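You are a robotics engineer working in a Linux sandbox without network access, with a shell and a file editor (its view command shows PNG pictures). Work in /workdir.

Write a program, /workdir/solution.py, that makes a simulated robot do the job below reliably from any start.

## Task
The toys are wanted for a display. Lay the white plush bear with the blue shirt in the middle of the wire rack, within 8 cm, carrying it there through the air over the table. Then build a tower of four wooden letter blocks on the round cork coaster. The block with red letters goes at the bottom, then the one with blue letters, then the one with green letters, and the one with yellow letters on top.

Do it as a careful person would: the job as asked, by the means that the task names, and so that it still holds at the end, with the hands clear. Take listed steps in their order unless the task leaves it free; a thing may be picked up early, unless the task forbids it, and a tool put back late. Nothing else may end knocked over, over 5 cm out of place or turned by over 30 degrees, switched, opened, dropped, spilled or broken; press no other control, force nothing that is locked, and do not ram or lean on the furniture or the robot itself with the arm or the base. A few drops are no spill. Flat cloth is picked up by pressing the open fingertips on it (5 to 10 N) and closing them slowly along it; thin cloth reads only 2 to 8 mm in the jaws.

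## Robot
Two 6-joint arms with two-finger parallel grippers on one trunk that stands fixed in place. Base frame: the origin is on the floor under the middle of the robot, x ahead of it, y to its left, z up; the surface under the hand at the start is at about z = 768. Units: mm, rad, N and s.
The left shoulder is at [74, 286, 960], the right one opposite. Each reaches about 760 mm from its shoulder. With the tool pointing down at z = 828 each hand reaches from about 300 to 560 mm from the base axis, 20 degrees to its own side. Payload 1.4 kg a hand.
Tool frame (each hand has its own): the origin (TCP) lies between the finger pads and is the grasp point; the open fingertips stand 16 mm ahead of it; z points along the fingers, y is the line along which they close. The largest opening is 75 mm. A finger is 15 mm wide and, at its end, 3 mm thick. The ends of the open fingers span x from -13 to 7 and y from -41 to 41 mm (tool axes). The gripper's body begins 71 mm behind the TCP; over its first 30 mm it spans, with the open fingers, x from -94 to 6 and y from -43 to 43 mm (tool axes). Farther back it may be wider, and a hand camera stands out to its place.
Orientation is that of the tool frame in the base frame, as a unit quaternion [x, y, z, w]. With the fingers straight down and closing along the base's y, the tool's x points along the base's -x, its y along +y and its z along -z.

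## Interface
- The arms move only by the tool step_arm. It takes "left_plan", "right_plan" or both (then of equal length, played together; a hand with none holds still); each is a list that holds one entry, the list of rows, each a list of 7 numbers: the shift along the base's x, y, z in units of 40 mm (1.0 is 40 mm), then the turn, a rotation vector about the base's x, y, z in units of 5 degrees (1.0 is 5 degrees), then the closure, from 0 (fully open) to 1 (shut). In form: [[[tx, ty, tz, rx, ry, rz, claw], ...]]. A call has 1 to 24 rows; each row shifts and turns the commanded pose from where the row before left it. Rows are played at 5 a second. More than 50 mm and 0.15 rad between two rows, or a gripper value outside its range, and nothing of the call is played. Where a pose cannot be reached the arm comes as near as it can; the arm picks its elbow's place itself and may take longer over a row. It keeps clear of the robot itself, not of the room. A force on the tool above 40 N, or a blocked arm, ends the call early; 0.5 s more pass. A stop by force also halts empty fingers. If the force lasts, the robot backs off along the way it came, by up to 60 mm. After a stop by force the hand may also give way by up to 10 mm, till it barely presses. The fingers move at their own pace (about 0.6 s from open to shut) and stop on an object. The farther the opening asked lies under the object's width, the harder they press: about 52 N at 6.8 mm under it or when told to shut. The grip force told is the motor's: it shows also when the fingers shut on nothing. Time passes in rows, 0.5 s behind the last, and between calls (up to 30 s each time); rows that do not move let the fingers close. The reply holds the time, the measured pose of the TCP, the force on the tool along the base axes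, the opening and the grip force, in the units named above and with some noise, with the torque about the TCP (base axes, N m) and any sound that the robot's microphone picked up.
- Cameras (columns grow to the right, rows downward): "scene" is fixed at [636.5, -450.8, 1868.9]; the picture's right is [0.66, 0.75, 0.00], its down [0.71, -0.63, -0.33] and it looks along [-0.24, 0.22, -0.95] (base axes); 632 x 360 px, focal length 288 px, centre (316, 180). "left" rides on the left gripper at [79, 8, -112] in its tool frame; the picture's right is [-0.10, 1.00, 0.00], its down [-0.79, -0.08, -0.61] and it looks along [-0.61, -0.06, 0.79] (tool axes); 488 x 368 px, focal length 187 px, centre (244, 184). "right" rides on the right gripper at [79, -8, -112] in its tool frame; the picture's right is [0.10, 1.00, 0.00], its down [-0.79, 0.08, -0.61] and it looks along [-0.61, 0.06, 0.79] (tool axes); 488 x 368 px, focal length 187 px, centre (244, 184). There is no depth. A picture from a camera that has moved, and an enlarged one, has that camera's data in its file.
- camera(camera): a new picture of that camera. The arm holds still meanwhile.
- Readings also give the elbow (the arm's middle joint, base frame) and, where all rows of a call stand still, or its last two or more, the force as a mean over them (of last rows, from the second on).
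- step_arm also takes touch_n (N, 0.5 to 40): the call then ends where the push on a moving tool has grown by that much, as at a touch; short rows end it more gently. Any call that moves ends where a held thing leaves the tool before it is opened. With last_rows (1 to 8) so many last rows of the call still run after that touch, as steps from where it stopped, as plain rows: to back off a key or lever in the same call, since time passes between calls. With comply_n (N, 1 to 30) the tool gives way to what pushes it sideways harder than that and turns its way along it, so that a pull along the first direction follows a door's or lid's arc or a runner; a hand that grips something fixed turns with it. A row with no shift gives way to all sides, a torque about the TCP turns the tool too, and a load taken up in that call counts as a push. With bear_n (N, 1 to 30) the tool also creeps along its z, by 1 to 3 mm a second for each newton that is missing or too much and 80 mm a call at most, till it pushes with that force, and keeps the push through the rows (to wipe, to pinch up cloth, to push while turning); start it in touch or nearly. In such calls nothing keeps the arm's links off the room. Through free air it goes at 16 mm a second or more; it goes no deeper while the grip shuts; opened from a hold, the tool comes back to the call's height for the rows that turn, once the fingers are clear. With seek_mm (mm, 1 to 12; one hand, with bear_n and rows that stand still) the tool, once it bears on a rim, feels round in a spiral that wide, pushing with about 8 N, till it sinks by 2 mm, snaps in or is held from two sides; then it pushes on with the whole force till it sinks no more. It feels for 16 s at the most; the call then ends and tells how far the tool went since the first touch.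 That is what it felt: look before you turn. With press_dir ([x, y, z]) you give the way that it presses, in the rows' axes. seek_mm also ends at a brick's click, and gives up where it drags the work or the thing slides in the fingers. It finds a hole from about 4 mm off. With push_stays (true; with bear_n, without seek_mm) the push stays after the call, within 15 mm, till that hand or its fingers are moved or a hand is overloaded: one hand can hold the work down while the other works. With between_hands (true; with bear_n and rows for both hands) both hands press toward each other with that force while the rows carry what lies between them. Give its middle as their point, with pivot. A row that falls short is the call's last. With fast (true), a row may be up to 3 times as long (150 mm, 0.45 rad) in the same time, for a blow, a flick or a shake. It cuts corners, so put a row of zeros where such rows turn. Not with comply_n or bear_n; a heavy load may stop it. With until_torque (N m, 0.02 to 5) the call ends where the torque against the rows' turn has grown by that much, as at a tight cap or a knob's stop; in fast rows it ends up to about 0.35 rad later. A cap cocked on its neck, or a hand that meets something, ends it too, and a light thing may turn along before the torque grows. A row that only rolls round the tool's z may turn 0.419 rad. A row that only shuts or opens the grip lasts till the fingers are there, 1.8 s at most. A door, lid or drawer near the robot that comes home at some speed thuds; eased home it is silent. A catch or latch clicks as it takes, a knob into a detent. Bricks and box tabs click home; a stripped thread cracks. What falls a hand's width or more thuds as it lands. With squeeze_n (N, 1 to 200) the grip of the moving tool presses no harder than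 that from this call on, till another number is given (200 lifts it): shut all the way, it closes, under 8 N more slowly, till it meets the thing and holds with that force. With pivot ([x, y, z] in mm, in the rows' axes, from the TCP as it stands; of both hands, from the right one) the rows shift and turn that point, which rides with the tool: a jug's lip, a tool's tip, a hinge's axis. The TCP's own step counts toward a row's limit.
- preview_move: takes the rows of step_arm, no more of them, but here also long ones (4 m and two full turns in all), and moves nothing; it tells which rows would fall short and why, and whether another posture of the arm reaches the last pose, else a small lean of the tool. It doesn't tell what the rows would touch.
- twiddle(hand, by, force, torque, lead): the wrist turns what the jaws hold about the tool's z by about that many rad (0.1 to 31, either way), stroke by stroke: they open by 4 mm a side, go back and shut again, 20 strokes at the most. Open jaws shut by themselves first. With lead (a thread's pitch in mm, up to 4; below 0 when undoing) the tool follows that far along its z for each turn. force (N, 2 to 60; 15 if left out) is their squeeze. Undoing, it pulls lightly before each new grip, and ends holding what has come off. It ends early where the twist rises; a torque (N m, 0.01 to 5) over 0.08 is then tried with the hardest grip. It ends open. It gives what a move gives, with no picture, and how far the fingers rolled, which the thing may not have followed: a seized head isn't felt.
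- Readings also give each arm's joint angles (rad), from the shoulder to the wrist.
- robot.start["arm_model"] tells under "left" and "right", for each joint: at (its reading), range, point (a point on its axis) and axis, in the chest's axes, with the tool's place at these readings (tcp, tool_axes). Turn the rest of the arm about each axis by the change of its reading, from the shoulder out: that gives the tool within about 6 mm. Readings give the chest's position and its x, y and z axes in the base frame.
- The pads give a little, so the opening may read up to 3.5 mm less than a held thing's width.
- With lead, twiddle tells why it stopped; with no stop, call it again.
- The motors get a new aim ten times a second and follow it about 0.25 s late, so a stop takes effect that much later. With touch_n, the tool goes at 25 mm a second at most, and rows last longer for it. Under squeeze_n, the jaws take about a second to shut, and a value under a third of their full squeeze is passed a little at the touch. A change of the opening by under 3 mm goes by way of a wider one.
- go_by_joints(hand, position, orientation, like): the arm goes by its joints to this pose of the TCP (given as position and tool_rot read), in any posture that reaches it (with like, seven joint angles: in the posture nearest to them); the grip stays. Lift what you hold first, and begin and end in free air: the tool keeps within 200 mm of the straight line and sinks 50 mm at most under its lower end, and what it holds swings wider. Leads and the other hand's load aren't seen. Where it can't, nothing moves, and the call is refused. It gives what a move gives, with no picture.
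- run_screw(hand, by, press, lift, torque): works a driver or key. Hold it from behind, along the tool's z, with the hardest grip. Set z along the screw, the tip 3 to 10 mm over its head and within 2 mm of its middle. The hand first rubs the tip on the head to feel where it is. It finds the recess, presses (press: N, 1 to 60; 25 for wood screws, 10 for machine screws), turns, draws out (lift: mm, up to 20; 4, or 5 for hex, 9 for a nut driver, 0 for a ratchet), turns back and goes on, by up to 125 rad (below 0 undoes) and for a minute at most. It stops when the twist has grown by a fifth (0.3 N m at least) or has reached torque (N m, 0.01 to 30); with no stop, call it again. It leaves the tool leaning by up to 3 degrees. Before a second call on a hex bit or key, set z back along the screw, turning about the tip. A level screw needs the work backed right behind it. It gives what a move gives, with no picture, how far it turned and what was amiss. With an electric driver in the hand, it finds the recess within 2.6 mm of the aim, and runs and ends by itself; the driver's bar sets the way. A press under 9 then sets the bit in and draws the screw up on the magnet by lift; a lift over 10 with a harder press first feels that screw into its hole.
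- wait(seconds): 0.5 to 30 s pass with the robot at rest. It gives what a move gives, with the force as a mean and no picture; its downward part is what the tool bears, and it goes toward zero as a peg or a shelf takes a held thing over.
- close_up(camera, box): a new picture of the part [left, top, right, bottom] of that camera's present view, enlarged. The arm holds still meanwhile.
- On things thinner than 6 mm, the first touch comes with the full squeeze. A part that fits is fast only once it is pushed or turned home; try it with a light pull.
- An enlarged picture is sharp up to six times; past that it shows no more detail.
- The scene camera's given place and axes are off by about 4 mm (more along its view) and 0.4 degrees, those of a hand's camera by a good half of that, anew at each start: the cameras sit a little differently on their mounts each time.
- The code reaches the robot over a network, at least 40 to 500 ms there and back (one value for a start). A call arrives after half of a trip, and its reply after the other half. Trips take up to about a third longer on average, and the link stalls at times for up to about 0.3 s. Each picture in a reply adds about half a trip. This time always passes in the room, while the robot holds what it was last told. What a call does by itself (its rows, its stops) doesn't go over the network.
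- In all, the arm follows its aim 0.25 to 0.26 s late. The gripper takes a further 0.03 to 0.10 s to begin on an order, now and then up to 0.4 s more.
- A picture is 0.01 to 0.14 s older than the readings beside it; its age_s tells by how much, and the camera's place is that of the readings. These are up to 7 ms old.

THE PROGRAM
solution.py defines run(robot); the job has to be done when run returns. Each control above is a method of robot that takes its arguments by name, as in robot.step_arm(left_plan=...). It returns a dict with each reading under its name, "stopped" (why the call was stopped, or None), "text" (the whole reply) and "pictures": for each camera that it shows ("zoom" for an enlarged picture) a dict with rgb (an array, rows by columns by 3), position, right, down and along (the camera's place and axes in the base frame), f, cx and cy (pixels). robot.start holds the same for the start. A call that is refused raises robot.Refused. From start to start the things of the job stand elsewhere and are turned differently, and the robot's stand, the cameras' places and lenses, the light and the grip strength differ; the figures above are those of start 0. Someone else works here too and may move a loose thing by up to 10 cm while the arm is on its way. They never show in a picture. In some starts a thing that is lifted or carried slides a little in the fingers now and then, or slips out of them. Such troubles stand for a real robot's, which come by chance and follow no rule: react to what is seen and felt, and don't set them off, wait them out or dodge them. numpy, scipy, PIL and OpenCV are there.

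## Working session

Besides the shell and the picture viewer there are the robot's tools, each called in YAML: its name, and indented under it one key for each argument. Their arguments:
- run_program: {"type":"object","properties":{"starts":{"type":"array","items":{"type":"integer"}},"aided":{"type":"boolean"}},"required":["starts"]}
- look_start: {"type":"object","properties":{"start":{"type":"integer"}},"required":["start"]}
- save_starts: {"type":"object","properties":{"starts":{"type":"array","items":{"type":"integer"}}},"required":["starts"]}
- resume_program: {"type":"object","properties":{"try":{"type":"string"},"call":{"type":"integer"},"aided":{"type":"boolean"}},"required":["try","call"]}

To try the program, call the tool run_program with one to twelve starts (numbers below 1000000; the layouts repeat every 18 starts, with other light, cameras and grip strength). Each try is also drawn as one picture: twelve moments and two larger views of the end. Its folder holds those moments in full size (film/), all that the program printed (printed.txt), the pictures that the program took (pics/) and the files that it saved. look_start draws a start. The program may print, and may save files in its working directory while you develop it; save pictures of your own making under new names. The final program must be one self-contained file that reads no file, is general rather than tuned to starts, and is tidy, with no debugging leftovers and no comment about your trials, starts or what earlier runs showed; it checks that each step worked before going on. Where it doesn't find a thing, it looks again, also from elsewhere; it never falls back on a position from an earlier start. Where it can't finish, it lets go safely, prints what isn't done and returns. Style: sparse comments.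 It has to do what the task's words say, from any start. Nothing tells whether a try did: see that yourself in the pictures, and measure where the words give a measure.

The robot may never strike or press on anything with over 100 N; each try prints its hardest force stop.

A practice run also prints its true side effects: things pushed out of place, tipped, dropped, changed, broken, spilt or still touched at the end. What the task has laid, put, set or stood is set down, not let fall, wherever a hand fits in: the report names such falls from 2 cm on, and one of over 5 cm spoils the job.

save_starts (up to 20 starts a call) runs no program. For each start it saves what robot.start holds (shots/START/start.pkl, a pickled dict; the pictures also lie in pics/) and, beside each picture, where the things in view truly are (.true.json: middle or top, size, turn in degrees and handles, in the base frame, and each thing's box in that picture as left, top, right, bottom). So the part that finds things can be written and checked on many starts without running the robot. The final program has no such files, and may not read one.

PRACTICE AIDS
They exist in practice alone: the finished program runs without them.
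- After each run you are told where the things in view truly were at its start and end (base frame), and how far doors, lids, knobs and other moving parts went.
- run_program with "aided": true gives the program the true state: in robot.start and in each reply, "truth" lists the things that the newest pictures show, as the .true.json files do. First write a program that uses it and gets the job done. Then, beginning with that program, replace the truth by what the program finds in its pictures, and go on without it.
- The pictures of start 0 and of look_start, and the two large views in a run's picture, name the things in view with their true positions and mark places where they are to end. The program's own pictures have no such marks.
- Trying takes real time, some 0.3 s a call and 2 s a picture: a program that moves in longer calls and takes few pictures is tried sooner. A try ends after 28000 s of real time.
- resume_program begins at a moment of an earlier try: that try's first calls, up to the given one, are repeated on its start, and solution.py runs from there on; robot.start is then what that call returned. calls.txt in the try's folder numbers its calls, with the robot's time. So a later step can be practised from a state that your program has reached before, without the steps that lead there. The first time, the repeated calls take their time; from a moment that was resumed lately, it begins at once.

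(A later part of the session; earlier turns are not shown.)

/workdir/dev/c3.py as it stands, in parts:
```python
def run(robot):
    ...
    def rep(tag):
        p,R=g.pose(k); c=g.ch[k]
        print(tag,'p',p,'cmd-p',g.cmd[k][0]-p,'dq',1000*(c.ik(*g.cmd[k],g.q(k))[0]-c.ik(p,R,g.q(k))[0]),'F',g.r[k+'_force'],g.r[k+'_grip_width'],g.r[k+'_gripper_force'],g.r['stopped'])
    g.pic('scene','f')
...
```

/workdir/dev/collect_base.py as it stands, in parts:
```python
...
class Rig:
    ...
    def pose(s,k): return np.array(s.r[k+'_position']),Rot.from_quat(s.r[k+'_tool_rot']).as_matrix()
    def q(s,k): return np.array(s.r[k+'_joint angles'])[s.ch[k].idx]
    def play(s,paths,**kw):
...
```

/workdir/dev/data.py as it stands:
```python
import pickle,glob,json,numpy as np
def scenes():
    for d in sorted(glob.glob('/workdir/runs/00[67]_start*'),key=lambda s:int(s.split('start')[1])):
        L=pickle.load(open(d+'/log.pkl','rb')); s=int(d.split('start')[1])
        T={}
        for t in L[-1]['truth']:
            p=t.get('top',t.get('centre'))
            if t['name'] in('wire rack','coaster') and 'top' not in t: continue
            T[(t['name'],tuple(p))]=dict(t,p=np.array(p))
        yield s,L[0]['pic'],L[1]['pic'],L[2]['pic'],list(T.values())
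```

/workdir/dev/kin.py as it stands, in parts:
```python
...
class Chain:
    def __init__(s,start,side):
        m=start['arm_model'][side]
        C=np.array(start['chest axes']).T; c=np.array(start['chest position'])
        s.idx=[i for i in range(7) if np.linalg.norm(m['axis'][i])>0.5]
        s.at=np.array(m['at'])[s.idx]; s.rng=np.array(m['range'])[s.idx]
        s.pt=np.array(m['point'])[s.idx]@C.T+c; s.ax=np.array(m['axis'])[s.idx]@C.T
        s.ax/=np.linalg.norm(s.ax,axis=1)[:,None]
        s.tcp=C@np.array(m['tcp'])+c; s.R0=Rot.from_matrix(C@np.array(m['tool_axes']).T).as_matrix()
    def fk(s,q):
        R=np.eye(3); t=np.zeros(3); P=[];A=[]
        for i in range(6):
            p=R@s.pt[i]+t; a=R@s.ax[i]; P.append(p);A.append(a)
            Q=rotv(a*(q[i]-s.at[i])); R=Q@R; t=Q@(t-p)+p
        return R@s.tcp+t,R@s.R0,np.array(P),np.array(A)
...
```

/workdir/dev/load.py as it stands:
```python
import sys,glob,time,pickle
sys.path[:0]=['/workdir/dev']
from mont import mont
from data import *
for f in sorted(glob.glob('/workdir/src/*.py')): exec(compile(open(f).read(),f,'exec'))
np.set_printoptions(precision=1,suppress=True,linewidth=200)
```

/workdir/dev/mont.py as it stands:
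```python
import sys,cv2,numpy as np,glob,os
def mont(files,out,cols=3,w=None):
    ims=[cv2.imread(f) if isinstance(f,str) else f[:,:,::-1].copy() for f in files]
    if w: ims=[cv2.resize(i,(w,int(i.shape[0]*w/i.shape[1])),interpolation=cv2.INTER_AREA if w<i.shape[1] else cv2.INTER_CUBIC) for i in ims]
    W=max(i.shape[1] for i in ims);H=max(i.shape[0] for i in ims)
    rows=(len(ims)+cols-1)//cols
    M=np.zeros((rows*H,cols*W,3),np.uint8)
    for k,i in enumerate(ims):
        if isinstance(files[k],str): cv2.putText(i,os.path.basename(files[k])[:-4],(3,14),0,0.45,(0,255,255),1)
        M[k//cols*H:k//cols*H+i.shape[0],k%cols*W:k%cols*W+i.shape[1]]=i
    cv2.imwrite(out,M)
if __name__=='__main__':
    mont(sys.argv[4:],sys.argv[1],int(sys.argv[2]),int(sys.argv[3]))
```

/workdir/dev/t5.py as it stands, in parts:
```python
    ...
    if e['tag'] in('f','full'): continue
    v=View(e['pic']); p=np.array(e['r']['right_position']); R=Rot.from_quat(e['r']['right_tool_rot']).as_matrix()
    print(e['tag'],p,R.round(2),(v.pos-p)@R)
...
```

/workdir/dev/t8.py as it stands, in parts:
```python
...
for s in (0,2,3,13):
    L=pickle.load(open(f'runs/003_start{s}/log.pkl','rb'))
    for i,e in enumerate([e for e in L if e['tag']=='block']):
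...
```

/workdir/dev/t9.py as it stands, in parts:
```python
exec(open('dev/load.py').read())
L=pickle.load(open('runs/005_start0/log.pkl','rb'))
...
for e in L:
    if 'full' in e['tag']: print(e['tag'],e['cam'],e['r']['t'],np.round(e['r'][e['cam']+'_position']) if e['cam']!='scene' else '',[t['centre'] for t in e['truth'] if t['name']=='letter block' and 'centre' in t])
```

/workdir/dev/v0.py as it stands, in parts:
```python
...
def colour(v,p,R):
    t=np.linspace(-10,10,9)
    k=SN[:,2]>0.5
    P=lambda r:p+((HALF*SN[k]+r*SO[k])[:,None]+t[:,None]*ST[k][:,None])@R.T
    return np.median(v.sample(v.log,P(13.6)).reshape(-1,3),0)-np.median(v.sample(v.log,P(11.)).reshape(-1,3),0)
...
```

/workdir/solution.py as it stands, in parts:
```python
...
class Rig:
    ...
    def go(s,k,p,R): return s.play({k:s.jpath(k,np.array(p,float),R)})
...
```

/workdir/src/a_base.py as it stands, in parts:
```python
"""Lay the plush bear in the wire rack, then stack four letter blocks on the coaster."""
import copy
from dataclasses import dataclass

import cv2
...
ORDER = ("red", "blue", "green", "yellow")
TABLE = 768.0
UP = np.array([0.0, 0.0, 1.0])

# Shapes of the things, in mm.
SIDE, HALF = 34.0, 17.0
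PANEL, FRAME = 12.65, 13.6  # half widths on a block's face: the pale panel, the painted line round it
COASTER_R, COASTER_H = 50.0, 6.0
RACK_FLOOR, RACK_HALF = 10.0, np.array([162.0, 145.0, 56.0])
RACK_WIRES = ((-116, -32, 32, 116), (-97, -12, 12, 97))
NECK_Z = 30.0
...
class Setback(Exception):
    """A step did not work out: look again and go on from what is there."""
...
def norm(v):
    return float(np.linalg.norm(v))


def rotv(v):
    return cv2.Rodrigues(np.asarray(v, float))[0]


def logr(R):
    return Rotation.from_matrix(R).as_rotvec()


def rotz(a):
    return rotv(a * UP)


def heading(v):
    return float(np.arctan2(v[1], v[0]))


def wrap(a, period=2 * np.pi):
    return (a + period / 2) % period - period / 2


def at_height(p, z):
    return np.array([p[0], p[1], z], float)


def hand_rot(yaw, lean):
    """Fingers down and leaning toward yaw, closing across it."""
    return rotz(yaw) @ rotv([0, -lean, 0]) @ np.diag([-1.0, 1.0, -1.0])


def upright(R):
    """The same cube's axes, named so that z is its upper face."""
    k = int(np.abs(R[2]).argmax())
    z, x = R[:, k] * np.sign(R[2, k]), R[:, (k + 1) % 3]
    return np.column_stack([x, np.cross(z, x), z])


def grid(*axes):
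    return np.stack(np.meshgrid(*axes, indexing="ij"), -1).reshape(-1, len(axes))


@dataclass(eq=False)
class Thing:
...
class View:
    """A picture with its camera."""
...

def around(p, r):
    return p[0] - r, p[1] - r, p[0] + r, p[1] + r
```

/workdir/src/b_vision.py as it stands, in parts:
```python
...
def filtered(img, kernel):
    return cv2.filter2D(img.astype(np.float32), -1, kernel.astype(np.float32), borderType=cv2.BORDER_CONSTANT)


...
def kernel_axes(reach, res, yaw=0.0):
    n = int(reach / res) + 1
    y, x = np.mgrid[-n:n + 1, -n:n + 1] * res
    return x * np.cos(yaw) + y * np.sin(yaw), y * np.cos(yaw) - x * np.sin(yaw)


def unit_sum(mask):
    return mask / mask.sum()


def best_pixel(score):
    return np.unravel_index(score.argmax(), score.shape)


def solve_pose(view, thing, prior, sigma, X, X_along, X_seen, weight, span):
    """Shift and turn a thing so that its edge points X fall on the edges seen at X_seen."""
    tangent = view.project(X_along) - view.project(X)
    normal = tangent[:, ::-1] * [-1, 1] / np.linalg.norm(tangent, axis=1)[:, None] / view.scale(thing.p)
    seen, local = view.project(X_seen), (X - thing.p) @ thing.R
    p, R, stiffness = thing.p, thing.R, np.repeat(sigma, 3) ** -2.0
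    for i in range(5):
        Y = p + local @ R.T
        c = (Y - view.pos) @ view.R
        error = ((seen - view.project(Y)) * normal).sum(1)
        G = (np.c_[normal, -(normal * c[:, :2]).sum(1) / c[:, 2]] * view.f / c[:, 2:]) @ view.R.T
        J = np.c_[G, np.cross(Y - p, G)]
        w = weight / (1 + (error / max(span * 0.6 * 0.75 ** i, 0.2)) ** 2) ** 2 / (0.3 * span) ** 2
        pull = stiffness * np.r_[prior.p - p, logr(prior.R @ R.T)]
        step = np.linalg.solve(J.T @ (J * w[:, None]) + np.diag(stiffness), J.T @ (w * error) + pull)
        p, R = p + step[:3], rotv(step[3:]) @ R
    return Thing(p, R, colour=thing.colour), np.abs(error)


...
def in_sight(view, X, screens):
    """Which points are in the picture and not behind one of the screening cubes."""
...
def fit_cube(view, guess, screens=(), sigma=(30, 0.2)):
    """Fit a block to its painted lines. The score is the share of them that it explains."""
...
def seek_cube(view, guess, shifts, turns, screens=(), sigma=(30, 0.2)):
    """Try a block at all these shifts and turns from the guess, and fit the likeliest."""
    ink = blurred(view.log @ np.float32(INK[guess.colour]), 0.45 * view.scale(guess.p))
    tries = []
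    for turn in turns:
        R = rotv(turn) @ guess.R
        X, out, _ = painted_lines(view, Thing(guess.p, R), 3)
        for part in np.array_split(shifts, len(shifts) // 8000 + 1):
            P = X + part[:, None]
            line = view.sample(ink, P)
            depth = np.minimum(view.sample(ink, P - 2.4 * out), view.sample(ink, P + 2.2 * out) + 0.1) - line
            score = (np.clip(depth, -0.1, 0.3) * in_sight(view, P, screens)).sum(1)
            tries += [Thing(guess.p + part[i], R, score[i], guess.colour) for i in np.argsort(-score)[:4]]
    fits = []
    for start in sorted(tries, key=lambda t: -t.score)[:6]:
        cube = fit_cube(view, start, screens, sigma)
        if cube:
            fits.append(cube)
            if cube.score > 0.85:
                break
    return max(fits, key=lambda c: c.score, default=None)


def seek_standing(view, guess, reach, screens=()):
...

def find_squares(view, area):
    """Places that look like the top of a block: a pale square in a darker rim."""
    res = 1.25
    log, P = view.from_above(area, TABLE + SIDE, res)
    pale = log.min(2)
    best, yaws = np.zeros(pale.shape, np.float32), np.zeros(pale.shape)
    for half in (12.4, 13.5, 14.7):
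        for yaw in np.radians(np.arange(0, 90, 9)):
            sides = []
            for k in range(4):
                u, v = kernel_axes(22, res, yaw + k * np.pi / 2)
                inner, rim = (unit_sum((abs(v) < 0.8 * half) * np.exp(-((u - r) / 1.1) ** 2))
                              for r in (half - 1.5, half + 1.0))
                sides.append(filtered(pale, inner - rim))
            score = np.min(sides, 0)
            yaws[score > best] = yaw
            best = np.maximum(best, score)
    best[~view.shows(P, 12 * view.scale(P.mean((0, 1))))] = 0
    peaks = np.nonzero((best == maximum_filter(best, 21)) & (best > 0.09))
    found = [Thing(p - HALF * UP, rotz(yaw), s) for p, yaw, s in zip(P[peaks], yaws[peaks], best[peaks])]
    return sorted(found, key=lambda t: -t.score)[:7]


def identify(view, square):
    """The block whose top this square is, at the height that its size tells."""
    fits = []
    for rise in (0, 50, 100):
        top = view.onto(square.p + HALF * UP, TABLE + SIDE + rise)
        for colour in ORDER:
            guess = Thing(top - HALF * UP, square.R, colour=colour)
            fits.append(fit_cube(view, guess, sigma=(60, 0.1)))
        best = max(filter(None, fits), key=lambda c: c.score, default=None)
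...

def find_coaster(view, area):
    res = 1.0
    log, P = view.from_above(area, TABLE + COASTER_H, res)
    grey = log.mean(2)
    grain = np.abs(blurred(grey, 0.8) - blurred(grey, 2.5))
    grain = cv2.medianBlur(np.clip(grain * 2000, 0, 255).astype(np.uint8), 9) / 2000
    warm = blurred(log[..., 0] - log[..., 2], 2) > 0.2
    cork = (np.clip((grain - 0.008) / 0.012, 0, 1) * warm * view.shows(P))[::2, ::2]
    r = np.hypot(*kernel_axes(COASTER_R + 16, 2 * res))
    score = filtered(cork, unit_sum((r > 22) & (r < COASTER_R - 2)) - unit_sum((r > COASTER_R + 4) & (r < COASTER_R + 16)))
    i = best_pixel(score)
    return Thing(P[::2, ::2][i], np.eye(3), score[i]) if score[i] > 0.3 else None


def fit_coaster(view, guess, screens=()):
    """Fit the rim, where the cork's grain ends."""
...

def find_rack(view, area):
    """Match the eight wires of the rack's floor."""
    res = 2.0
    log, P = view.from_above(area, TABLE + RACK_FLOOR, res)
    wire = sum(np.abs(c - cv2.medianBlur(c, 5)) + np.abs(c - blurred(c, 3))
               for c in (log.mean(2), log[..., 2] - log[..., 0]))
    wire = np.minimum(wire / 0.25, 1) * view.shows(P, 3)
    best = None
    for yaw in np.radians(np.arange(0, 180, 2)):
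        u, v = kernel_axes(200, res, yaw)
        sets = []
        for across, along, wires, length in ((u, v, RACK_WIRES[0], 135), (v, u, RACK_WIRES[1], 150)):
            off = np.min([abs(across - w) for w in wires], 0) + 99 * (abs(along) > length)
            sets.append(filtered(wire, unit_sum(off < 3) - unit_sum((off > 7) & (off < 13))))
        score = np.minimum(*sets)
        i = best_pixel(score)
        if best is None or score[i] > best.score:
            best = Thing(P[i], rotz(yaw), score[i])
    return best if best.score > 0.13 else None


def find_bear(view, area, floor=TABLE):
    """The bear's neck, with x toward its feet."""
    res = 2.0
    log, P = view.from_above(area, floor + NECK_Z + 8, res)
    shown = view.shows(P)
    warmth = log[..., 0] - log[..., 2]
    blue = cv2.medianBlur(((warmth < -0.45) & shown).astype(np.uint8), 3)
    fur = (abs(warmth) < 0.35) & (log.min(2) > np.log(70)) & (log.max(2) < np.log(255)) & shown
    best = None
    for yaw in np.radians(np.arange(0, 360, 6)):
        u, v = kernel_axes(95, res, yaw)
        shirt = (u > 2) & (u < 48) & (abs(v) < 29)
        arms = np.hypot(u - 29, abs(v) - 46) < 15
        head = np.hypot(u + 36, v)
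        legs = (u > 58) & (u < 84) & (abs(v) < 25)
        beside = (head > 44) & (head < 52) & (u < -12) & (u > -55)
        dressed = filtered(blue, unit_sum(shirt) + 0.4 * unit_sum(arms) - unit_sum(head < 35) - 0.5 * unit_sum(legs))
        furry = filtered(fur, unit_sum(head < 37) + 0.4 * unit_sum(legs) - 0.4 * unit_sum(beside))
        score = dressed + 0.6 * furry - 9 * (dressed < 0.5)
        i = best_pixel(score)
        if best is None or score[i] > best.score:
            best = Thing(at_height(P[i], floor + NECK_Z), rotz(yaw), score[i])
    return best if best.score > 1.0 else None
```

View /workdir/tmp/m.png

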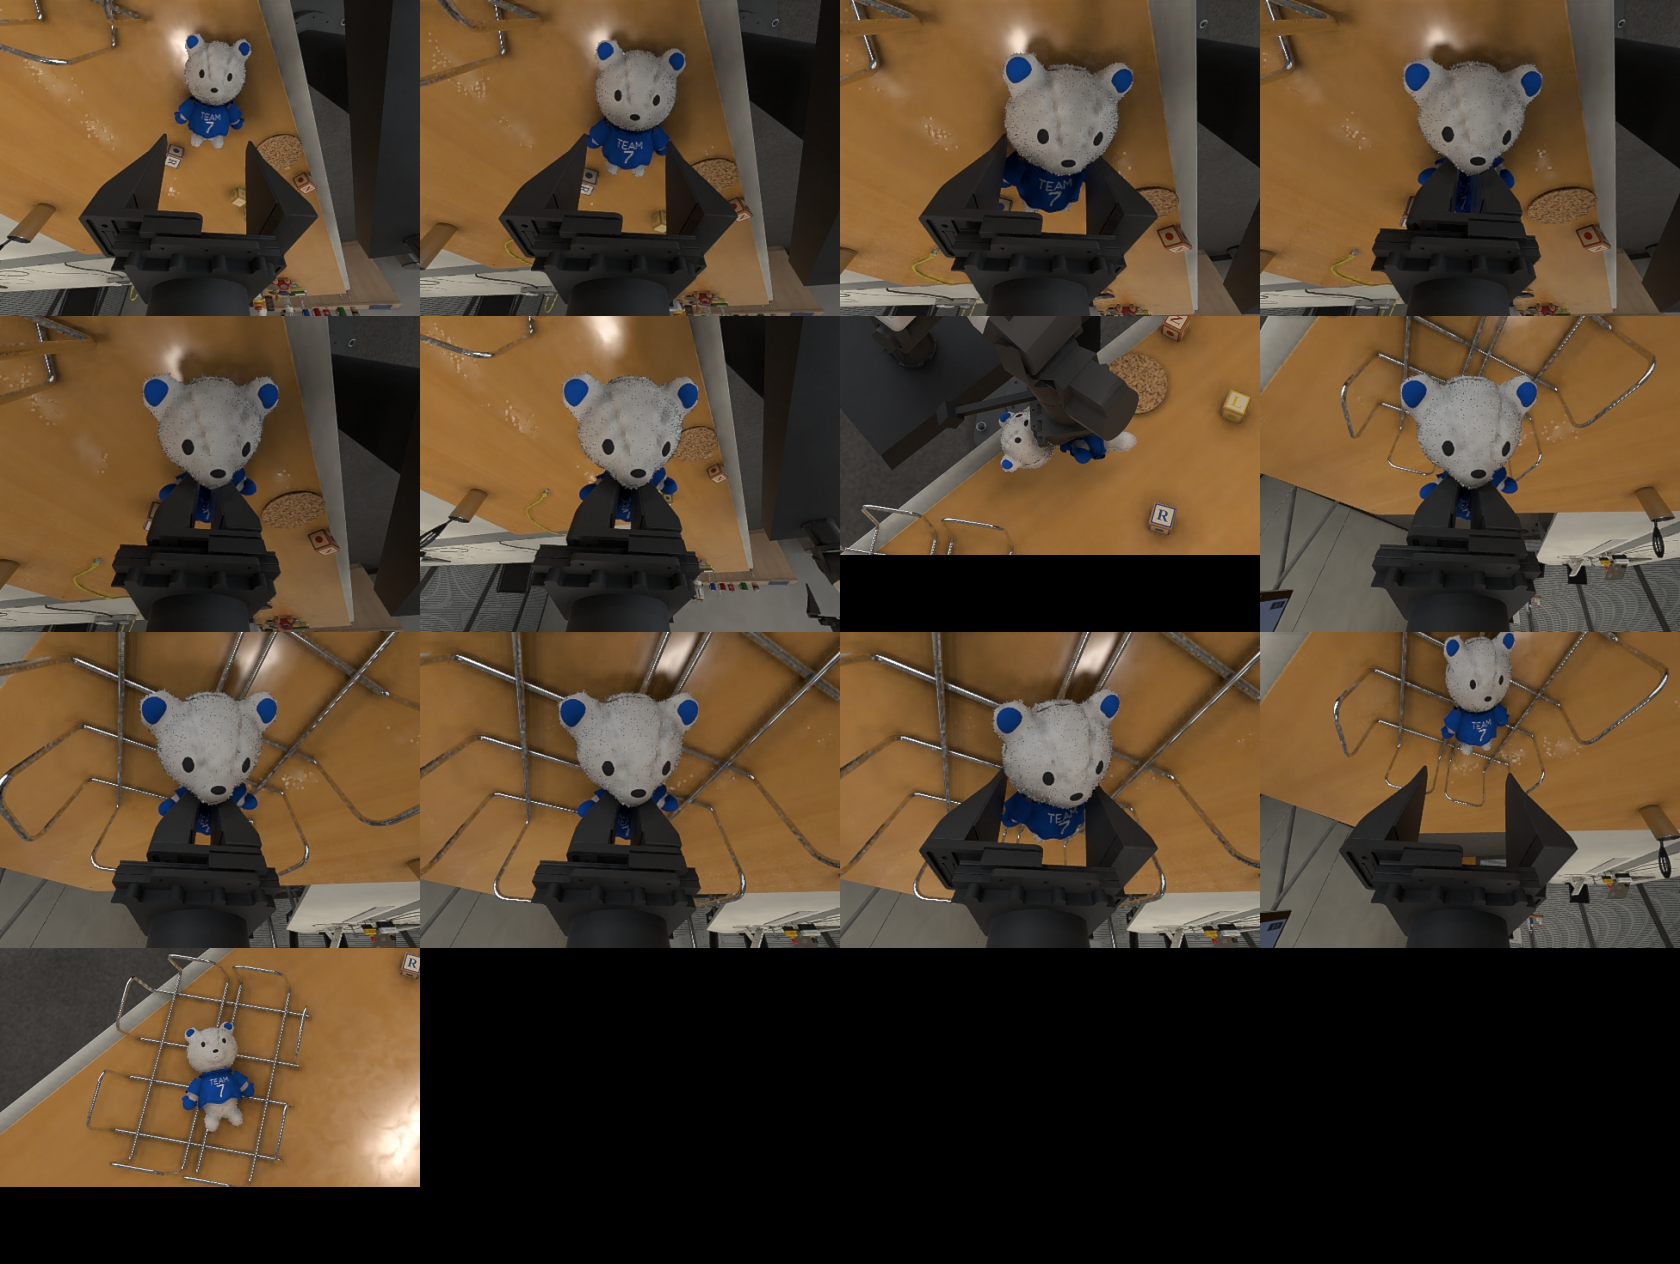

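```bash
cd /workdir && cat > dev/t10.py <<'E'
exec(open('dev/load.py').read())
from kin import Chain
np.set_printoptions(precision=1,suppress=True,linewidth=200)
st=pickle.load(open('shots/0/start.pkl','rb'))
m=st['arm_model']['right']
for k in m: print(k,np.round(m[k],3).tolist())
for s in (0,2,3,13):
    st=pickle.load(open(f'shots/{s}/start.pkl','rb'))
    L=pickle.load(open(f'runs/003_start{s}/log.pkl','rb'))
    for e in L:
        if e['tag'] in('letter block 80 zoom',):
            k=e['cam']; v=View(e['pic']); p=np.array(e['r'][k+'_position']); R=Rotation.from_quat(e['r'][k+'_tool_rot']).as_matrix()
            B=[t for t in e['truth'] if t['name']=='letter block' and 'centre' in t]
            t=min(B,key=lambda t:norm(np.array(t['centre'])[:2]-p[:2]))
            yaw=np.radians(t['yaw']) if 'yaw' in t else heading(np.subtract(t['corners'][0],t['corners'][1]))
            t0=time.time()
            F=[seek_standing(v,Thing(np.array(t['centre']),rotz(yaw),colour=c),30) for c in ORDER]
            f=max(filter(None,F),key=lambda c:c.score,default=None)
            if f is None: print(s,k,'none'); continue
            turn=rotz(yaw)@f.R.T; shift=np.array(t['centre'])-p-turn@(f.p-p)
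            ch=Chain(st,k); q=np.array(e['r'][k+'_joint angles'])[ch.idx]; x,Q,P,A=ch.fk(q)
            J=np.vstack([np.cross(A,x-P).T,A.T])
            print(s,k,p.round(),[c and c.colour[0] for c in F],'%.2f'%f.score,'shift',shift,'turn',np.degrees(logr(turn)),'tool',np.degrees(R.T@logr(turn)),'dq',np.degrees(np.linalg.solve(J,np.r_[shift,logr(turn)])),'%.1fs'%(time.time()-t0))
E
python3 dev/t10.py
```

```text
at [0.167, 0.08, 0.0, 1.634, 1.426, 1.565, 0.169]
range [[-2.583, 3.019], [-1.536, 2.059], [0.0, 0.0], [0.035, 3.054], [-1.536, 1.536], [0.035, 3.107], [-2.059, 2.059]]
point [[60.0, -300.0, -40.9], [79.7, -296.7, 0.0], [79.7, -296.7, 0.0], [100.6, -293.1, 263.2], [348.1, -251.4, 287.6], [387.2, -244.9, 213.7], [348.3, -251.2, 178.3]]
axis [[0.0, 0.0, 1.0], [-0.166, 0.986, 0.0], [0.0, 0.0, 0.0], [-0.166, 0.986, 0.0], [-0.166, 0.986, 0.0], [-0.986, -0.166, -0.002], [0.001, 0.006, -1.0]]Traceback (most recent call last):
  File "/workdir/dev/t10.py", line 6, in <module>
    for k in m: print(k,np.round(m[k],3).tolist())
                        ~~~~~~~~^^^^^^^^
    return _wrapfunc(a, 'round', decimals=decimals, out=out)
    return _wrapit(obj, method, *args, **kwds)
    result = getattr(arr, method)(*args, **kwds)
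numpy._core._exceptions._UFuncOutputCastingError: Cannot cast ufunc 'multiply' output from dtype('float64') to dtype('bool') with casting rule 'same_kind'
```

```bash
cd /workdir && sed -i 's/^for k in m: print.*/print({k:m[k] for k in m if k not in ("at","range","point","axis")})/' dev/t10.py && python3 dev/t10.py
```

```text
{'slides': [False, False, False, False, False, False, False], 'tcp': [304.5, -250.3, 47.3], 'tool_axes': [[-1.0, 0.0017, -0.001], [0.0017, 1.0, 0.0061], [0.001, 0.0061, -1.0]]}
0 left [256.  38. 881.] ['r', None, None, None] 1.00 shift [ 1.7  6.  -3.1] turn [ 2.4 -1.8  2.2] tool [-2.5  1.7 -2.2] dq [0.3 0.4 0.5 0.1 2.8 2.5] 0.9s
0 left [422. 110. 878.] [None, None, 'g', None] 0.90 shift [-0.6  4.5 -2.7] turn [ 2.6 -0.7  2.4] tool [-2.4  1.1 -2.4] dq [0.3 0.3 0.4 0.1 2.6 2.6] 0.9s
0 left [410.  27. 882.] [None, None, None, 'y'] 1.00 shift [ 0.4  5.9 -5.2] turn [ 2.5 -0.5  2.3] tool [-1.9  2.  -1.9] dq [0.2 0.6 0.2 0.2 2.6 2. ] 0.8s
0 right [ 471. -189.  884.] [None, 'b', None, None] 1.00 shift [-1.  -0.6 -2.2] turn [-0.6  0.6  4.1] tool [ 0.   0.8 -4.2] dq [ 0.4  0.4 -0.1  0.4  0.3 -3.7] 0.9s
2 left [328. 164. 879.] ['r', None, None, None] 0.93 shift [-1.4 -1.9  2.3] turn [-0.9 -2.1 -5.2] tool [-0.7 -2.1  5.2] dq [ 1.1 -2.4  2.4 -2.2  0.2 -4.1] 0.9s
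2 left [459. 222. 880.] [None, None, 'g', None] 0.88 shift [-0.3 -0.1  2.7] turn [-0.4 -2.2 -5.4] tool [-1.3 -1.8  5.4] dq [ 0.5 -3.1  4.3 -3.4  0.1 -4.9] 0.9s
2 left [474.  68. 875.] [None, None, None, 'y'] 1.00 shift [1.9 0.7 1.8] turn [ 0.4 -3.5 -4.4] tool [-1.4 -1.1  5.4] dq [ 0.3 -2.   3.3 -3.1  0.5 -4.6] 1.0s
2 right [430. -84. 873.] [None, 'b', None, None] 1.00 shift [  6.2  -6.3 -11. ] turn [-2.5  4.7  3.6] tool [-3.8  4.  -3.4] dq [-1.   6.6 -8.4  7.3 -0.7 -4.6] 0.9s
3 left [258.  32. 879.] ['r', None, None, None] 1.00 shift [-1.   9.8 -6. ] turn [-0.5  3.2 -1.2] tool [2.4 2.2 1.1] dq [-1.9  0.2  1.5 -0.1 -2.9 -3.1] 1.0s
3 right [ 476. -186.  883.] [None, 'b', None, None] 0.99 shift [ 2.6 -5.3 -6.1] turn [ 1.1  4.4 -2.2] tool [-0.6  4.4  2.3] dq [-1.6  5.1 -6.9  5.9 -2.1  0.8] 0.9s
3 right [404. -24. 882.] [None, None, 'g', None] 1.00 shift [  4.9 -10.6  -8.2] turn [-1.   4.5 -1.4] tool [1.3 4.4 1.2] dq [-2.2  4.2 -5.1  5.  -2.  -0.6] 1.1s
3 right [469. -81. 876.] [None, None, None, 'y'] 1.00 shift [  4.5 -10.2 -10.4] turn [ 0.   4.3 -0.7] tool [1.3 4.1 0.4] dq [-2.2  4.  -4.8  4.4 -2.4 -0.9] 0.8s
13 left [249.  54. 877.] ['r', None, None, None] 1.00 shift [ 4.3 10.1 -3.2] turn [ 3.  -0.4 -0.5] tool [-0.6  3.   0.5] dq [-0.5  1.1 -0.2  1.4  2.  -1. ] 0.9s
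13 right [ 390. -263.  879.] [None, 'b', None, None] 0.92 shift [ 1.3 -4.7 -2.5] turn [-0.6  2.3  1.7] tool [-0.4  2.4 -1.7] dq [-0.4  2.4 -2.6  2.5  0.2 -2.1] 0.8s
13 right [422. -39. 880.] [None, None, 'g', None] 1.00 shift [ 4.5 -9.7 -6.4] turn [-2.2  1.6  1.5] tool [ 0.6  2.5 -1.7] dq [-1.   2.5 -2.7  2.8  0.3 -2.6] 0.8s
13 right [ 373. -119.  880.] [None, None, None, 'y'] 0.88 shift [ 3.1 -7.4 -3.9] turn [-1.8  2.1  1.8] tool [ 1.7  2.2 -1.8] dq [-0.7  2.8 -3.1  3.   0.6 -2.5] 0.7s
```

```bash
cd /workdir && python3 - <<'E'
import re
a=open('src/a_base.py').read()
a=a.replace("from dataclasses import dataclass\n","from dataclasses import dataclass, replace\n")
a=a.replace("COASTER_R, COASTER_H = 50.0, 6.0\nRACK_FLOOR, RACK_HALF = 10.0, np.array([162.0, 145.0, 56.0])\n",
 "COASTER_R, COASTER_H = 50.0, 6.0\nRACK_FLOOR, RACK_TOP, RACK_HALF = 10.0, 113.0, (160.0, 143.0)\n")
i=a.index("def upright(R):"); j=a.index("def grid(")
a=a[:i]+'''def squared(R, like):
    """The same cube's axes, named so that they lie nearest to the given ones."""
    options = R @ Rotation.create_group("O").as_matrix()
    return options[(options * like).sum((1, 2)).argmax()]


'''+a[j:]
i=a.index("@dataclass(eq=False)")
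a=a[:i]+'''def around(p, r):
    return p[0] - r, p[1] - r, p[0] + r, p[1] + r


@dataclass(eq=False)
class Pose:
    """Where a thing, a tool or a camera is; for a thing also how well it was seen."""
    p: np.ndarray
    R: np.ndarray
    score: float = 0.0
    colour: str = None

    @property
    def yaw(self):
        return heading(self.R[:, 0])

    def apart(self, other):
        return norm((self.p - other.p)[:2])

    def angle(self, other):
        return norm(logr(self.R @ other.R.T))

    def raised(self, by):
        return replace(self, p=self.p + by * UP)

    def turned(self, by):
        return replace(self, R=self.R @ rotz(by))

    def points(self, local):
        return self.p + np.asarray(local) @ self.R.T

    def place(self, local):
        return replace(local, p=self.points(local.p), R=self.R @ local.R)

    def local(self, other):
        return replace(other, p=(other.p - self.p) @ self.R, R=self.R.T @ other.R)

    def inverse(self):
        return Pose(-self.p @ self.R, self.R.T)


class View:
    """A picture with its camera."""

    def __init__(self, rgb, eye, f, centre):
        self.rgb, self.eye, self.f, self.centre = rgb, eye, f, centre
        self.log = np.log(rgb.astype(np.float32) + 20)
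        self.size = np.array(rgb.shape[1::-1])
        self.hidden = np.zeros(rgb.shape[:2], np.uint8)

    @classmethod
    def of(cls, picture):
        axes = Rotation.from_matrix(np.column_stack([picture[k] for k in ("right", "down", "along")]))
        eye = Pose(np.array(picture["position"], float), axes.as_matrix())
        return cls(np.asarray(picture["rgb"]), eye, picture["f"], np.array([picture["cx"], picture["cy"]]) - 0.5)

    def project(self, P):
        d = (P - self.eye.p) @ self.eye.R
        return self.centre + self.f * d[..., :2] / np.maximum(d[..., 2:], 1)

    def scale(self, p):
        return self.f / max((p - self.eye.p) @ self.eye.R[:, 2], 1)

    def shows(self, P, margin=0):
        uv = self.project(P)
        u, v = np.moveaxis(np.clip(uv, 0, self.size - 1).astype(int), -1, 0)
        return ((uv >= margin) & (uv <= self.size - 1 - margin)).all(-1) & (self.hidden[v, u] == 0)

    def hiding(self, shapes):
        """The same view without what lies behind these convex shapes."""
        view = copy.copy(self)
        view.hidden = self.hidden.copy()
        for points in shapes:
            outline = cv2.convexHull(self.project(points).astype(np.int32))
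            cv2.fillConvexPoly(view.hidden, outline, 1)
        return view

    def sample(self, img, P):
        uv = self.project(P).astype(np.float32)
        rows = uv.reshape(-1, uv.shape[-2], 2)
        out = cv2.remap(img, rows, None, cv2.INTER_LINEAR, borderMode=cv2.BORDER_REPLICATE)
        return out.reshape(uv.shape[:-1] + img.shape[2:])

    def from_above(self, area, z, res):
        """The log picture laid on the level z over area (x0, y0, x1, y1), and the place of each pixel."""
        x, y = np.arange(area[0], area[2], res), np.arange(area[1], area[3], res)
        P = np.stack(np.broadcast_arrays(x[None, :], y[:, None], float(z)), -1)
        shrink = min(self.scale(P.mean((0, 1))) * res, 12)
        img = cv2.GaussianBlur(self.log, (0, 0), 0.35 * shrink) if shrink > 1.5 else self.log
        return self.sample(img, P), P

    def onto(self, p, z):
        """Where the line of sight through p meets the level z."""
        return self.eye.p + (p - self.eye.p) * (z - self.eye.p[2]) / (p[2] - self.eye.p[2])
'''
open('src/a_base.py','w').write(a)
b=open('src/b_vision.py').read()
b=b.replace("Thing(","Pose(").replace("view.pos","view.eye.p").replace("view.R","view.eye.R")
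i=b.index("def find_squares"); j=b.index("def find_coaster")
b=b[:i]+'''def find_squares(view, area):
    """Places that look like the top of a block: a pale square in a darker rim."""
    res = 1.25
    log, P = view.from_above(area, TABLE + SIDE, res)
    pale = log.min(2)
    best, yaws = np.zeros(pale.shape, np.float32), np.zeros(pale.shape)
    for yaw in np.radians(np.arange(0, 90, 5)):
        sides = []
        for way in (yaw, yaw + np.pi / 2):
            u, v = kernel_axes(12, res, way)
            inner, rim = (unit_sum((abs(v) < 10.5) * np.exp(-((u - r) / 1.1) ** 2)) for r in (-1.25, 1.25))
            edge, out = filtered(pale, inner - rim), rotz(way)[:2, 0] / res
            sides += [(edge, out), (-edge, -out)]
        for half in (12.2, 13.3, 14.5):
            score = np.min([cv2.warpAffine(edge, np.c_[np.eye(2), -half * out], pale.shape[::-1])
                            for edge, out in sides], 0)
            yaws[score > best] = yaw
            best = np.maximum(best, score)
    best[~view.shows(P, 10)] = 0
    peaks = np.nonzero((best == maximum_filter(best, 21)) & (best > 0.12))
    found = [Pose(p, rotz(yaw), s) for p, yaw, s in zip(P[peaks], yaws[peaks], best[peaks])]
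    return sorted(found, key=lambda t: -t.score)[:7]


def identify(view, block, colours):
    """The best fit of a block of any of these colours to a guessed one."""
    fits = [fit_cube(view, replace(block, colour=colour), sigma=(40, 0.1)) for colour in colours]
    return best_of(fit for fit in fits if fit and abs(fit.p[2] - block.p[2]) < 60)


'''+b[j:]
b=b.replace('''def best_pixel(score):''','''def best_of(things):
    return max(filter(None, things), key=lambda thing: thing.score, default=None)


def best_pixel(score):''')
b=b.replace("return max(fits, key=lambda c: c.score, default=None)","return best_of(fits)")
open('src/b_vision.py','w').write(b)
E
cat > dev/t7.py <<'E'
exec(open('dev/load.py').read())
A=(130,-420,670,400)
for s,w,b,r,T in scenes():
    v=View.of(b); tr=lambda n:[t for t in T if t['name']==n]
    t0=time.time(); sq=find_squares(v,A); t1=time.time()
    o=f'{s} '
    for q in sq:
        t=min(tr('letter block'),key=lambda t:norm(t['p']-q.p)); d=norm((t['p']-q.p)[:2])
        o+=f"[{q.score:.2f} {'%.0f %.0f'%(d,wrap(np.degrees(q.yaw)-t['yaw'],90)) if d<25 else 'FALSE %.0f'%norm((tr('plush toy')[0]['p']-q.p)[:2])}] " if 'yaw' in t else f"[{q.score:.2f} {'%.0f'%d if d<25 else 'FALSE %.0f/%.0f'%(d,norm((tr('plush toy')[0]['p']-q.p)[:2]))}] "
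    print(o,'%.1f'%(t1-t0))
E
python3 dev/t7.py
cat > dev/t11.py <<'E'
exec(open('dev/load.py').read())
for d in ['003_start0','003_start2','003_start3','003_start13','005_start0']:
    L=pickle.load(open(f'runs/{d}/log.pkl','rb'))
    for e in [e for e in L if ('plush' in e['tag'] and 'full' in e['tag']) or e['tag']=='h'][:3]:
        v=View.of(e['pic']); t=[t for t in e['truth'] if t['name']=='plush toy'][0]
        b=find_bear(v,around(t['centre'],150))
        print(d,np.round(e['r']['right_position']),b and (round(b.score,2),b.p-t['centre'],round(np.degrees(b.yaw))))
E
python3 dev/t11.py
```

```text
0 [0.58 13 1] [0.49 13 -1] [0.45 13 -5] [0.40 12 -3] [0.31 FALSE 176] [0.29 FALSE 283] [0.19 FALSE 27]  2.9
1 [0.63 8 1] [0.49 7 -1] [0.41 6 -3] [0.33 6 2] [0.25 FALSE 249] [0.21 FALSE 18] [0.16 FALSE 63]  4.5
2 [0.50 7 -3] [0.47 5 2] [0.45 5 0] [0.40 7 3] [0.28 FALSE 208] [0.24 FALSE 22] [0.18 FALSE 66]  3.8
3 [0.79 6 4] [0.66 6 2] [0.47 7 -5] [0.39 5 -1] [0.24 12 -11] [0.18 FALSE 23] [0.15 15 20]  3.3
4 [0.52 5 2] [0.48 6 -2] [0.43 6 -1] [0.36 6 6] [0.18 FALSE 27] [0.16 FALSE 163] [0.14 FALSE 20]  3.7
5 [0.59 7 3] [0.42 8 0] [0.40 10 2] [0.37 5 -1] [0.22 FALSE 25]  3.5
6 [0.54 5 1] [0.50 4 4] [0.36 4 -2] [0.35 3 -2] [0.22 FALSE 19] [0.19 FALSE 259] [0.13 FALSE 66]  3.4
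7 [0.69 8 4] [0.51 7 5] [0.41 4 0] [0.41 6 2] [0.22 20 5] [0.20 FALSE 23] [0.17 FALSE 75]  3.2
8 [0.40 8 2] [0.39 8 -2] [0.37 8 3] [0.33 10 0] [0.20 FALSE 12] [0.19 10 38] [0.17 23 18]  3.7
27 [0.64 13 0] [0.61 15 2] [0.39 13 -1] [0.32 15 1] [0.23 FALSE 20] [0.22 FALSE 66] [0.21 FALSE 184]  3.6
28 [0.81 18 0] [0.60 18 -3] [0.41 18 -1] [0.37 17 0] [0.19 FALSE 48] [0.19 FALSE 24] [0.18 FALSE 34]  3.6
29 [0.60 8 1] [0.37 6 -3] [0.36 7 2] [0.35 6 0] [0.21 FALSE 173] [0.20 FALSE 22] [0.18 FALSE 165]  3.0
30 [0.54 8 3] [0.43 7 2] [0.36 6 1] [0.34 7 0] [0.20 FALSE 17] [0.19 FALSE 64] [0.18 FALSE 80]  3.4
31 [0.68 7 1] [0.67 8 2] [0.42 8 -2] [0.39 7 -3] [0.20 FALSE 27] [0.20 FALSE 19] [0.18 FALSE 79]  3.3
32 [0.59 8 0] [0.49 8 3] [0.43 7 3] [0.33 8 6] [0.23 FALSE 7] [0.21 FALSE 75] [0.15 FALSE 78]  2.9
33 [0.47 13 1] [0.41 12 0] [0.40 12 -2] [0.32 11 -2] [0.23 FALSE 26] [0.17 FALSE 28] [0.15 FALSE 69]  3.1
34 [0.70 1 3] [0.67 0 -1] [0.44 1 0] [0.44 1 -1] [0.18 FALSE 63] [0.17 FALSE 40] [0.16 FALSE 56]  3.2
35 [0.84 4 -1] [0.62 4 1] [0.48 3 -1] [0.39 4 1] [0.16 FALSE 61] [0.16 FALSE 20] [0.15 FALSE 54]  3.6
003_start0 [ 332. -253.  958.] (np.float64(1.92), array([6., 0., 1.]), 48)
003_start0 [ 338. -252.  900.] (np.float64(1.9), array([6., 0., 1.]), 48)
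003_start2 [ 334. -201.  958.] (np.float64(1.87), array([12.,  8.,  1.]), 48)
003_start2 [ 337. -199.  901.] (np.float64(1.84), array([ 6., 10.,  1.]), 54)
003_start3 [ 336. -251.  958.] (np.float64(1.92), array([12., -2.,  1.]), 54)
003_start3 [ 340. -252.  900.] (np.float64(1.9), array([8., 0., 1.]), 54)
003_start13 [ 286. -302.  959.] (np.float64(1.88), array([8., 4., 1.]), 54)
003_start13 [ 287. -302.  900.] (np.float64(1.84), array([4., 6., 1.]), 54)
005_start0 [ 334. -258.  930.] (np.float64(1.84), array([8., 2., 1.]), 48)
005_start0 [ 334. -259.  860.] (np.float64(1.71), array([6., 4., 1.]), 48)
005_start0 [ 335. -258.  801.] (np.float64(1.57), array([16.,  0.,  1.]), 30)
```

```bash
cd /workdir && cat > src/c_robot.py <<'E'
# ---------------------------------------------------------------- room for the hand

def box_points(x, y, z, step):
    return grid(*(np.linspace(a, b, int((b - a) / step) + 2) for a, b in (x, y, z)))


def hand_parts(width):
    """Points on the two fingers, the gripper's body, the wrist and the camera, in the tool frame."""
    finger = np.array([(x, width / 2 + outer * np.interp(z, (-65, 16), (35, 3)), z)
                       for z in np.linspace(-65, 16, 11)
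                       for x in np.linspace(np.interp(z, (-65, -55, -35, 16), (-100, -80, -55, -13)), 7, 5)
                       for outer in (0, 1)])
    return [finger, finger * [1, -1, 1], box_points((-100, 7), (-62, 62), (-100, -65), 20),
            box_points((-85, 0), (-40, 40), (-240, -100), 30), box_points((0, 105), (-24, 24), (-138, -104), 18)]


@dataclass
class Post:
    """An obstacle: a rounded rectangle that reaches from the table up to p."""
    p: np.ndarray
    yaw: float
    half: tuple
    radius: float = 0.0

    def beside(self, P):
        q = np.abs((P - self.p) @ rotz(self.yaw))[:, :2] - self.half
        return np.linalg.norm(np.maximum(q, 0), axis=1) + np.minimum(q.max(1), 0) - self.radius


def block_posts(block):
    return [Post(block.p + HALF * UP, block.yaw, (HALF, HALF))]


def coaster_posts(coaster):
    return [Post(coaster.p, 0, (0, 0), COASTER_R)]


def bear_posts(bear):
    return [Post(bear.points([-36, 0, 42]), bear.yaw, (0, 10), 40),
            Post(bear.points([45, 0, 28]), bear.yaw, (25, 35), 25)]


def rack_posts(rack):
    u, v = RACK_HALF
    return [Post(at_height(rack.points([x, y, 0]), TABLE + RACK_TOP), rack.yaw, half, 6)
            for x, y, half in ((u, 0, (0, 100)), (-u, 0, (0, 100)), (0, v, (120, 0)), (0, -v, (120, 0)))]


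def clearance(P, posts):
    return min((np.maximum(post.beside(P), P[:, 2] - post.p[2]).min() for post in posts), default=np.inf)


def lift_needed(P, posts, margin):
    ground = np.full(len(P), TABLE)
    for post in posts:
        near = post.beside(P) < margin
        ground[near] = np.maximum(ground[near], post.p[2])
    return (ground + margin - P[:, 2]).max()


# ---------------------------------------------------------------- cameras and arms

class Camera:
    def __init__(self, robot, name):
        self.robot, self.name = robot, name
        self.whole = View.of(robot.start["pictures"][name])

    def crop(self, corner, zoom):
        size = self.whole.size / zoom
        corner = np.clip(corner, 0, self.whole.size - size)
        box = np.r_[corner, np.minimum(corner + size, self.whole.size)].tolist()
        return View.of(self.robot.close_up(camera=self.name, box=box)["pictures"]["zoom"])

    def look(self, p, radius):
        zoom = np.clip(self.whole.size[1] / (2 * radius * self.whole.scale(p)), 1, 6)
        return self.crop(self.whole.project(p) - self.whole.size / zoom / 2, zoom)

    def scan(self, area, detail=1.1):
        """One view of the area with so many pixels a mm, pieced together from close-ups."""
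        whole = self.whole
        P = box_points(area[::2], area[1::2], (TABLE, TABLE + 60), 20)
        P = P[whole.shows(P)]
        if not len(P):
            return None
        uv = whole.project(P)
        zoom = np.clip(detail / whole.scale(P.mean(0)), 1, 6)
        low, high, tile = uv.min(0), uv.max(0) + 1, whole.size / zoom
        centre, size = (whole.centre - low) * zoom, ((high - low) * zoom).astype(int) + 1
        sheet = np.full((size[1], size[0], 4), 90, np.uint8)
        counts = np.ceil((high - low) / (tile - 1)).astype(int)
        for corner in grid(*map(np.linspace, low, np.maximum(high - tile, low), counts)):
            if ((uv >= corner) & (uv <= corner + tile)).all(1).sum() > min(12, len(P) // 20):
                part = self.crop(corner, zoom)
                k = whole.f * zoom / part.f
                cv2.warpAffine(np.dstack([part.rgb, part.hidden]), np.c_[k * np.eye(2), centre - k * part.centre],
                               tuple(size.tolist()), sheet, cv2.INTER_NEAREST, cv2.BORDER_TRANSPARENT)
        view = View(sheet[..., :3], self.whole.eye, whole.f * zoom, centre)
        view.hidden = np.ascontiguousarray(sheet[..., 3])
        return view


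class HandCamera(Camera):
    def __init__(self, arm):
        super().__init__(arm.robot, arm.side)
        self.arm, self.mount = arm, arm.reading.local(self.whole.eye)

    def follow(self):
        self.whole.eye = self.arm.pose.place(self.mount)

    def crop(self, corner, zoom):
        view = super().crop(corner, zoom)
        self.arm.reading = view.eye.place(self.mount.inverse())
        self.follow()
        view.eye = self.whole.eye
        return view.hiding(self.arm.pose.points(part) for part in hand_parts(self.arm.width)[:3])


class Chain:
    """An arm's kinematics."""

    def __init__(self, start, side):
        model, chest = start["arm_model"][side], Pose(np.array(start["chest position"]), np.array(start["chest axes"]).T)
        joints = [i for i, axis in enumerate(model["axis"]) if norm(axis) > 0.5]
        self.home, limits, points, axes = (np.array(model[k])[joints] for k in ("at", "range", "point", "axis"))
        self.low, self.high = limits[:, 0] + 0.1, limits[:, 1] - 0.1
        self.points, self.axes = chest.points(points), axes @ chest.R.T / np.linalg.norm(axes, axis=1)[:, None]
        self.tool = chest.place(Pose(np.array(model["tcp"]), Rotation.from_matrix(np.transpose(model["tool_axes"])).as_matrix()))

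    def azimuth(self, p):
        return heading(p - self.points[0])

    def forward(self, q):
        R, t, points, axes = np.eye(3), np.zeros(3), [], []
        for point, axis, angle in zip(self.points, self.axes, q - self.home):
            points.append(R @ point + t)
            axes.append(R @ axis)
            turn = rotv(axes[-1] * angle)
            R, t = turn @ R, turn @ (t - points[-1]) + points[-1]
        return Pose(t, R).place(self.tool), np.array(points), np.array(axes)

    def inverse(self, pose):
        """The joint angles for a pose, or None where it is out of reach."""
        swing = self.azimuth(pose.p) - self.azimuth(self.tool.p)
        q = self.home.copy()
        q[0] += swing
        q[-1] = wrap(q[-1] + swing - pose.yaw + self.tool.yaw)
        for _ in range(25):
            q = np.clip(q, self.low, self.high)
            tool, points, axes = self.forward(q)
            error = np.r_[pose.p - tool.p, 200 * logr(pose.R @ tool.R.T)]
            if norm(error) < 0.3:
                return q
            J = np.r_[np.cross(axes, tool.p - points).T, 200 * axes.T]
            step = np.linalg.solve(J.T @ J + 200 * np.eye(6), J.T @ error)
            q = q + step * min(1, 0.5 / np.abs(step).max())
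        return None


@dataclass
class Load:
    """What a hand carries: its size about the grip, and the tool's pose where it was taken up."""
    radius: float
    depth: float
    home: Pose


class Arm:
    """An arm whose readings are put right, by shift and twist, from what its camera sees."""

    def __init__(self, robot, side):
        self.robot, self.side, self.sign = robot, side, 1 if side == "left" else -1
        self.chain = Chain(robot.start, side)
        self.shift, self.twist = np.zeros(3), np.eye(3)
        self.read(robot.start)
        self.aim, self.claw, self.load = self.reading, 0.0, None
        self.camera = HandCamera(self)

    def read(self, reply):
        self.reading = Pose(np.array(reply[f"{self.side}_position"]),
                            Rotation.from_quat(reply[f"{self.side}_tool_rot"]).as_matrix())
        self.width = reply[f"{self.side}_grip_width"]

    def as_true(self, pose):
        return Pose(pose.p + self.shift, pose.R @ self.twist)

    def as_read(self, pose):
        return Pose(pose.p - self.shift, pose.R @ self.twist.T)

    @property
    def pose(self):
        return self.as_true(self.reading)

    def true_up(self, seen, known):
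        pose = known.place(seen.local(self.pose))
        self.shift, self.twist = pose.p - self.reading.p, self.reading.R.T @ pose.R
        self.camera.follow()

    def reaches(self, pose):
        return self.chain.inverse(self.as_read(pose)) is not None

    def within_reach(self, pose):
        """The pose, leaning away from the shoulder as far as it takes to reach it."""
        axis = rotz(self.chain.azimuth(pose.p))[:, 1]
        for lean in np.arange(0, 0.8, 0.06):
            leaning = Pose(pose.p, rotv(-lean * axis) @ pose.R)
            if self.reaches(leaning):
                return leaning
        raise Setback(f"a place is out of the {self.side} arm's reach")

    def play(self, poses, step, touch=None):
        """Aim at these poses in turn. Tells whether a touch ended the move."""
        rows = []
        for pose in map(self.as_read, poses):
            shift, turn = pose.p - self.aim.p, logr(pose.R @ self.aim.R.T)
            n = int(max(norm(shift) / step, norm(turn) / 0.13)) + 1
            rows += [np.r_[shift / n / 40, np.degrees(turn) / n / 5, self.claw].tolist()] * n
            self.aim = pose
        options = {"touch_n": touch} if touch else {}
        for i in range(0, len(rows), 24):
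            reply = self.robot.step_arm(**{f"{self.side}_plan": [rows[i:i + 24]]}, **options)
            self.read(reply)
            self.camera.follow()
            if self.load and self.width < 2:
                self.load = None
                if reply["stopped"] or i + 24 < len(rows):
                    self.aim = self.reading
                raise Setback("the load slipped out")
            if reply["stopped"]:
                self.aim = self.reading
                if touch:
                    return True
                raise Setback(reply["stopped"])
        return False

    def grip(self, width):
        self.claw = 1 - width / OPEN
        if width:
            self.load = None
        self.play([self.as_true(self.aim)] * (2 if width else 4), 1)

    def approach(self, pose, step=10, touch=None):
        """Move by what is missing to the pose, so that the joints' lag drops out."""
        now, aim = self.pose, self.as_true(self.aim)
        return self.play([Pose(aim.p + pose.p - now.p, pose.R @ now.R.T @ aim.R)], step, touch)

    def outline(self, pose):
        P = pose.points(np.vstack(hand_parts(self.width)))
        if self.load:
            r = self.load.radius
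            base = box_points((-r, r), (-r, r), (-self.load.depth, 0), 16)
            P = np.r_[P, pose.p + base[np.hypot(base[:, 0], base[:, 1]) <= r + 8]]
        return P

    def travel(self, goal, posts, margin=30, lowest=TABLE):
        """Go to the goal, or as far above it as the obstacles ask, rising over what is in the way."""
        start, goal = self.as_true(self.aim), self.within_reach(goal)
        ends = [self.chain.inverse(self.as_read(pose)) for pose in (start, goal)]
        n = int(max(start.apart(goal) / 25, start.angle(goal) / 0.1)) + 2
        if ends[0] is None:
            ends[0] = self.chain.inverse(self.as_read(self.within_reach(start)))
        path = [self.as_true(self.chain.forward(q)[0]) for q in np.linspace(*ends, n)]
        z = np.array([max(pose.p[2] + max(lift_needed(self.outline(pose), posts, margin), 0), lowest) for pose in path])
        ridge = np.minimum(np.maximum.accumulate(z), np.maximum.accumulate(z[::-1])[::-1])
        path = [pose.raised(h - pose.p[2]) for pose, h in zip(path, maximum_filter(ridge, 3))]
        rise = [start.raised(h) for h in np.arange(25, path[0].p[2] - start.p[2], 25)]
        path = rise + path[:1] + path + [path[-1], path[-1].raised(z[-1] - path[-1].p[2])]
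        self.play([self.within_reach(pose) for pose in path], 45)

    def park(self, posts):
        spot = self.chain.points[0] + [10, 220 * self.sign, 0]
        goal = Pose(at_height(spot, TABLE + 232), hand_rot(self.chain.azimuth(spot), 0.09))
        if norm(self.pose.p - goal.p) > 60:
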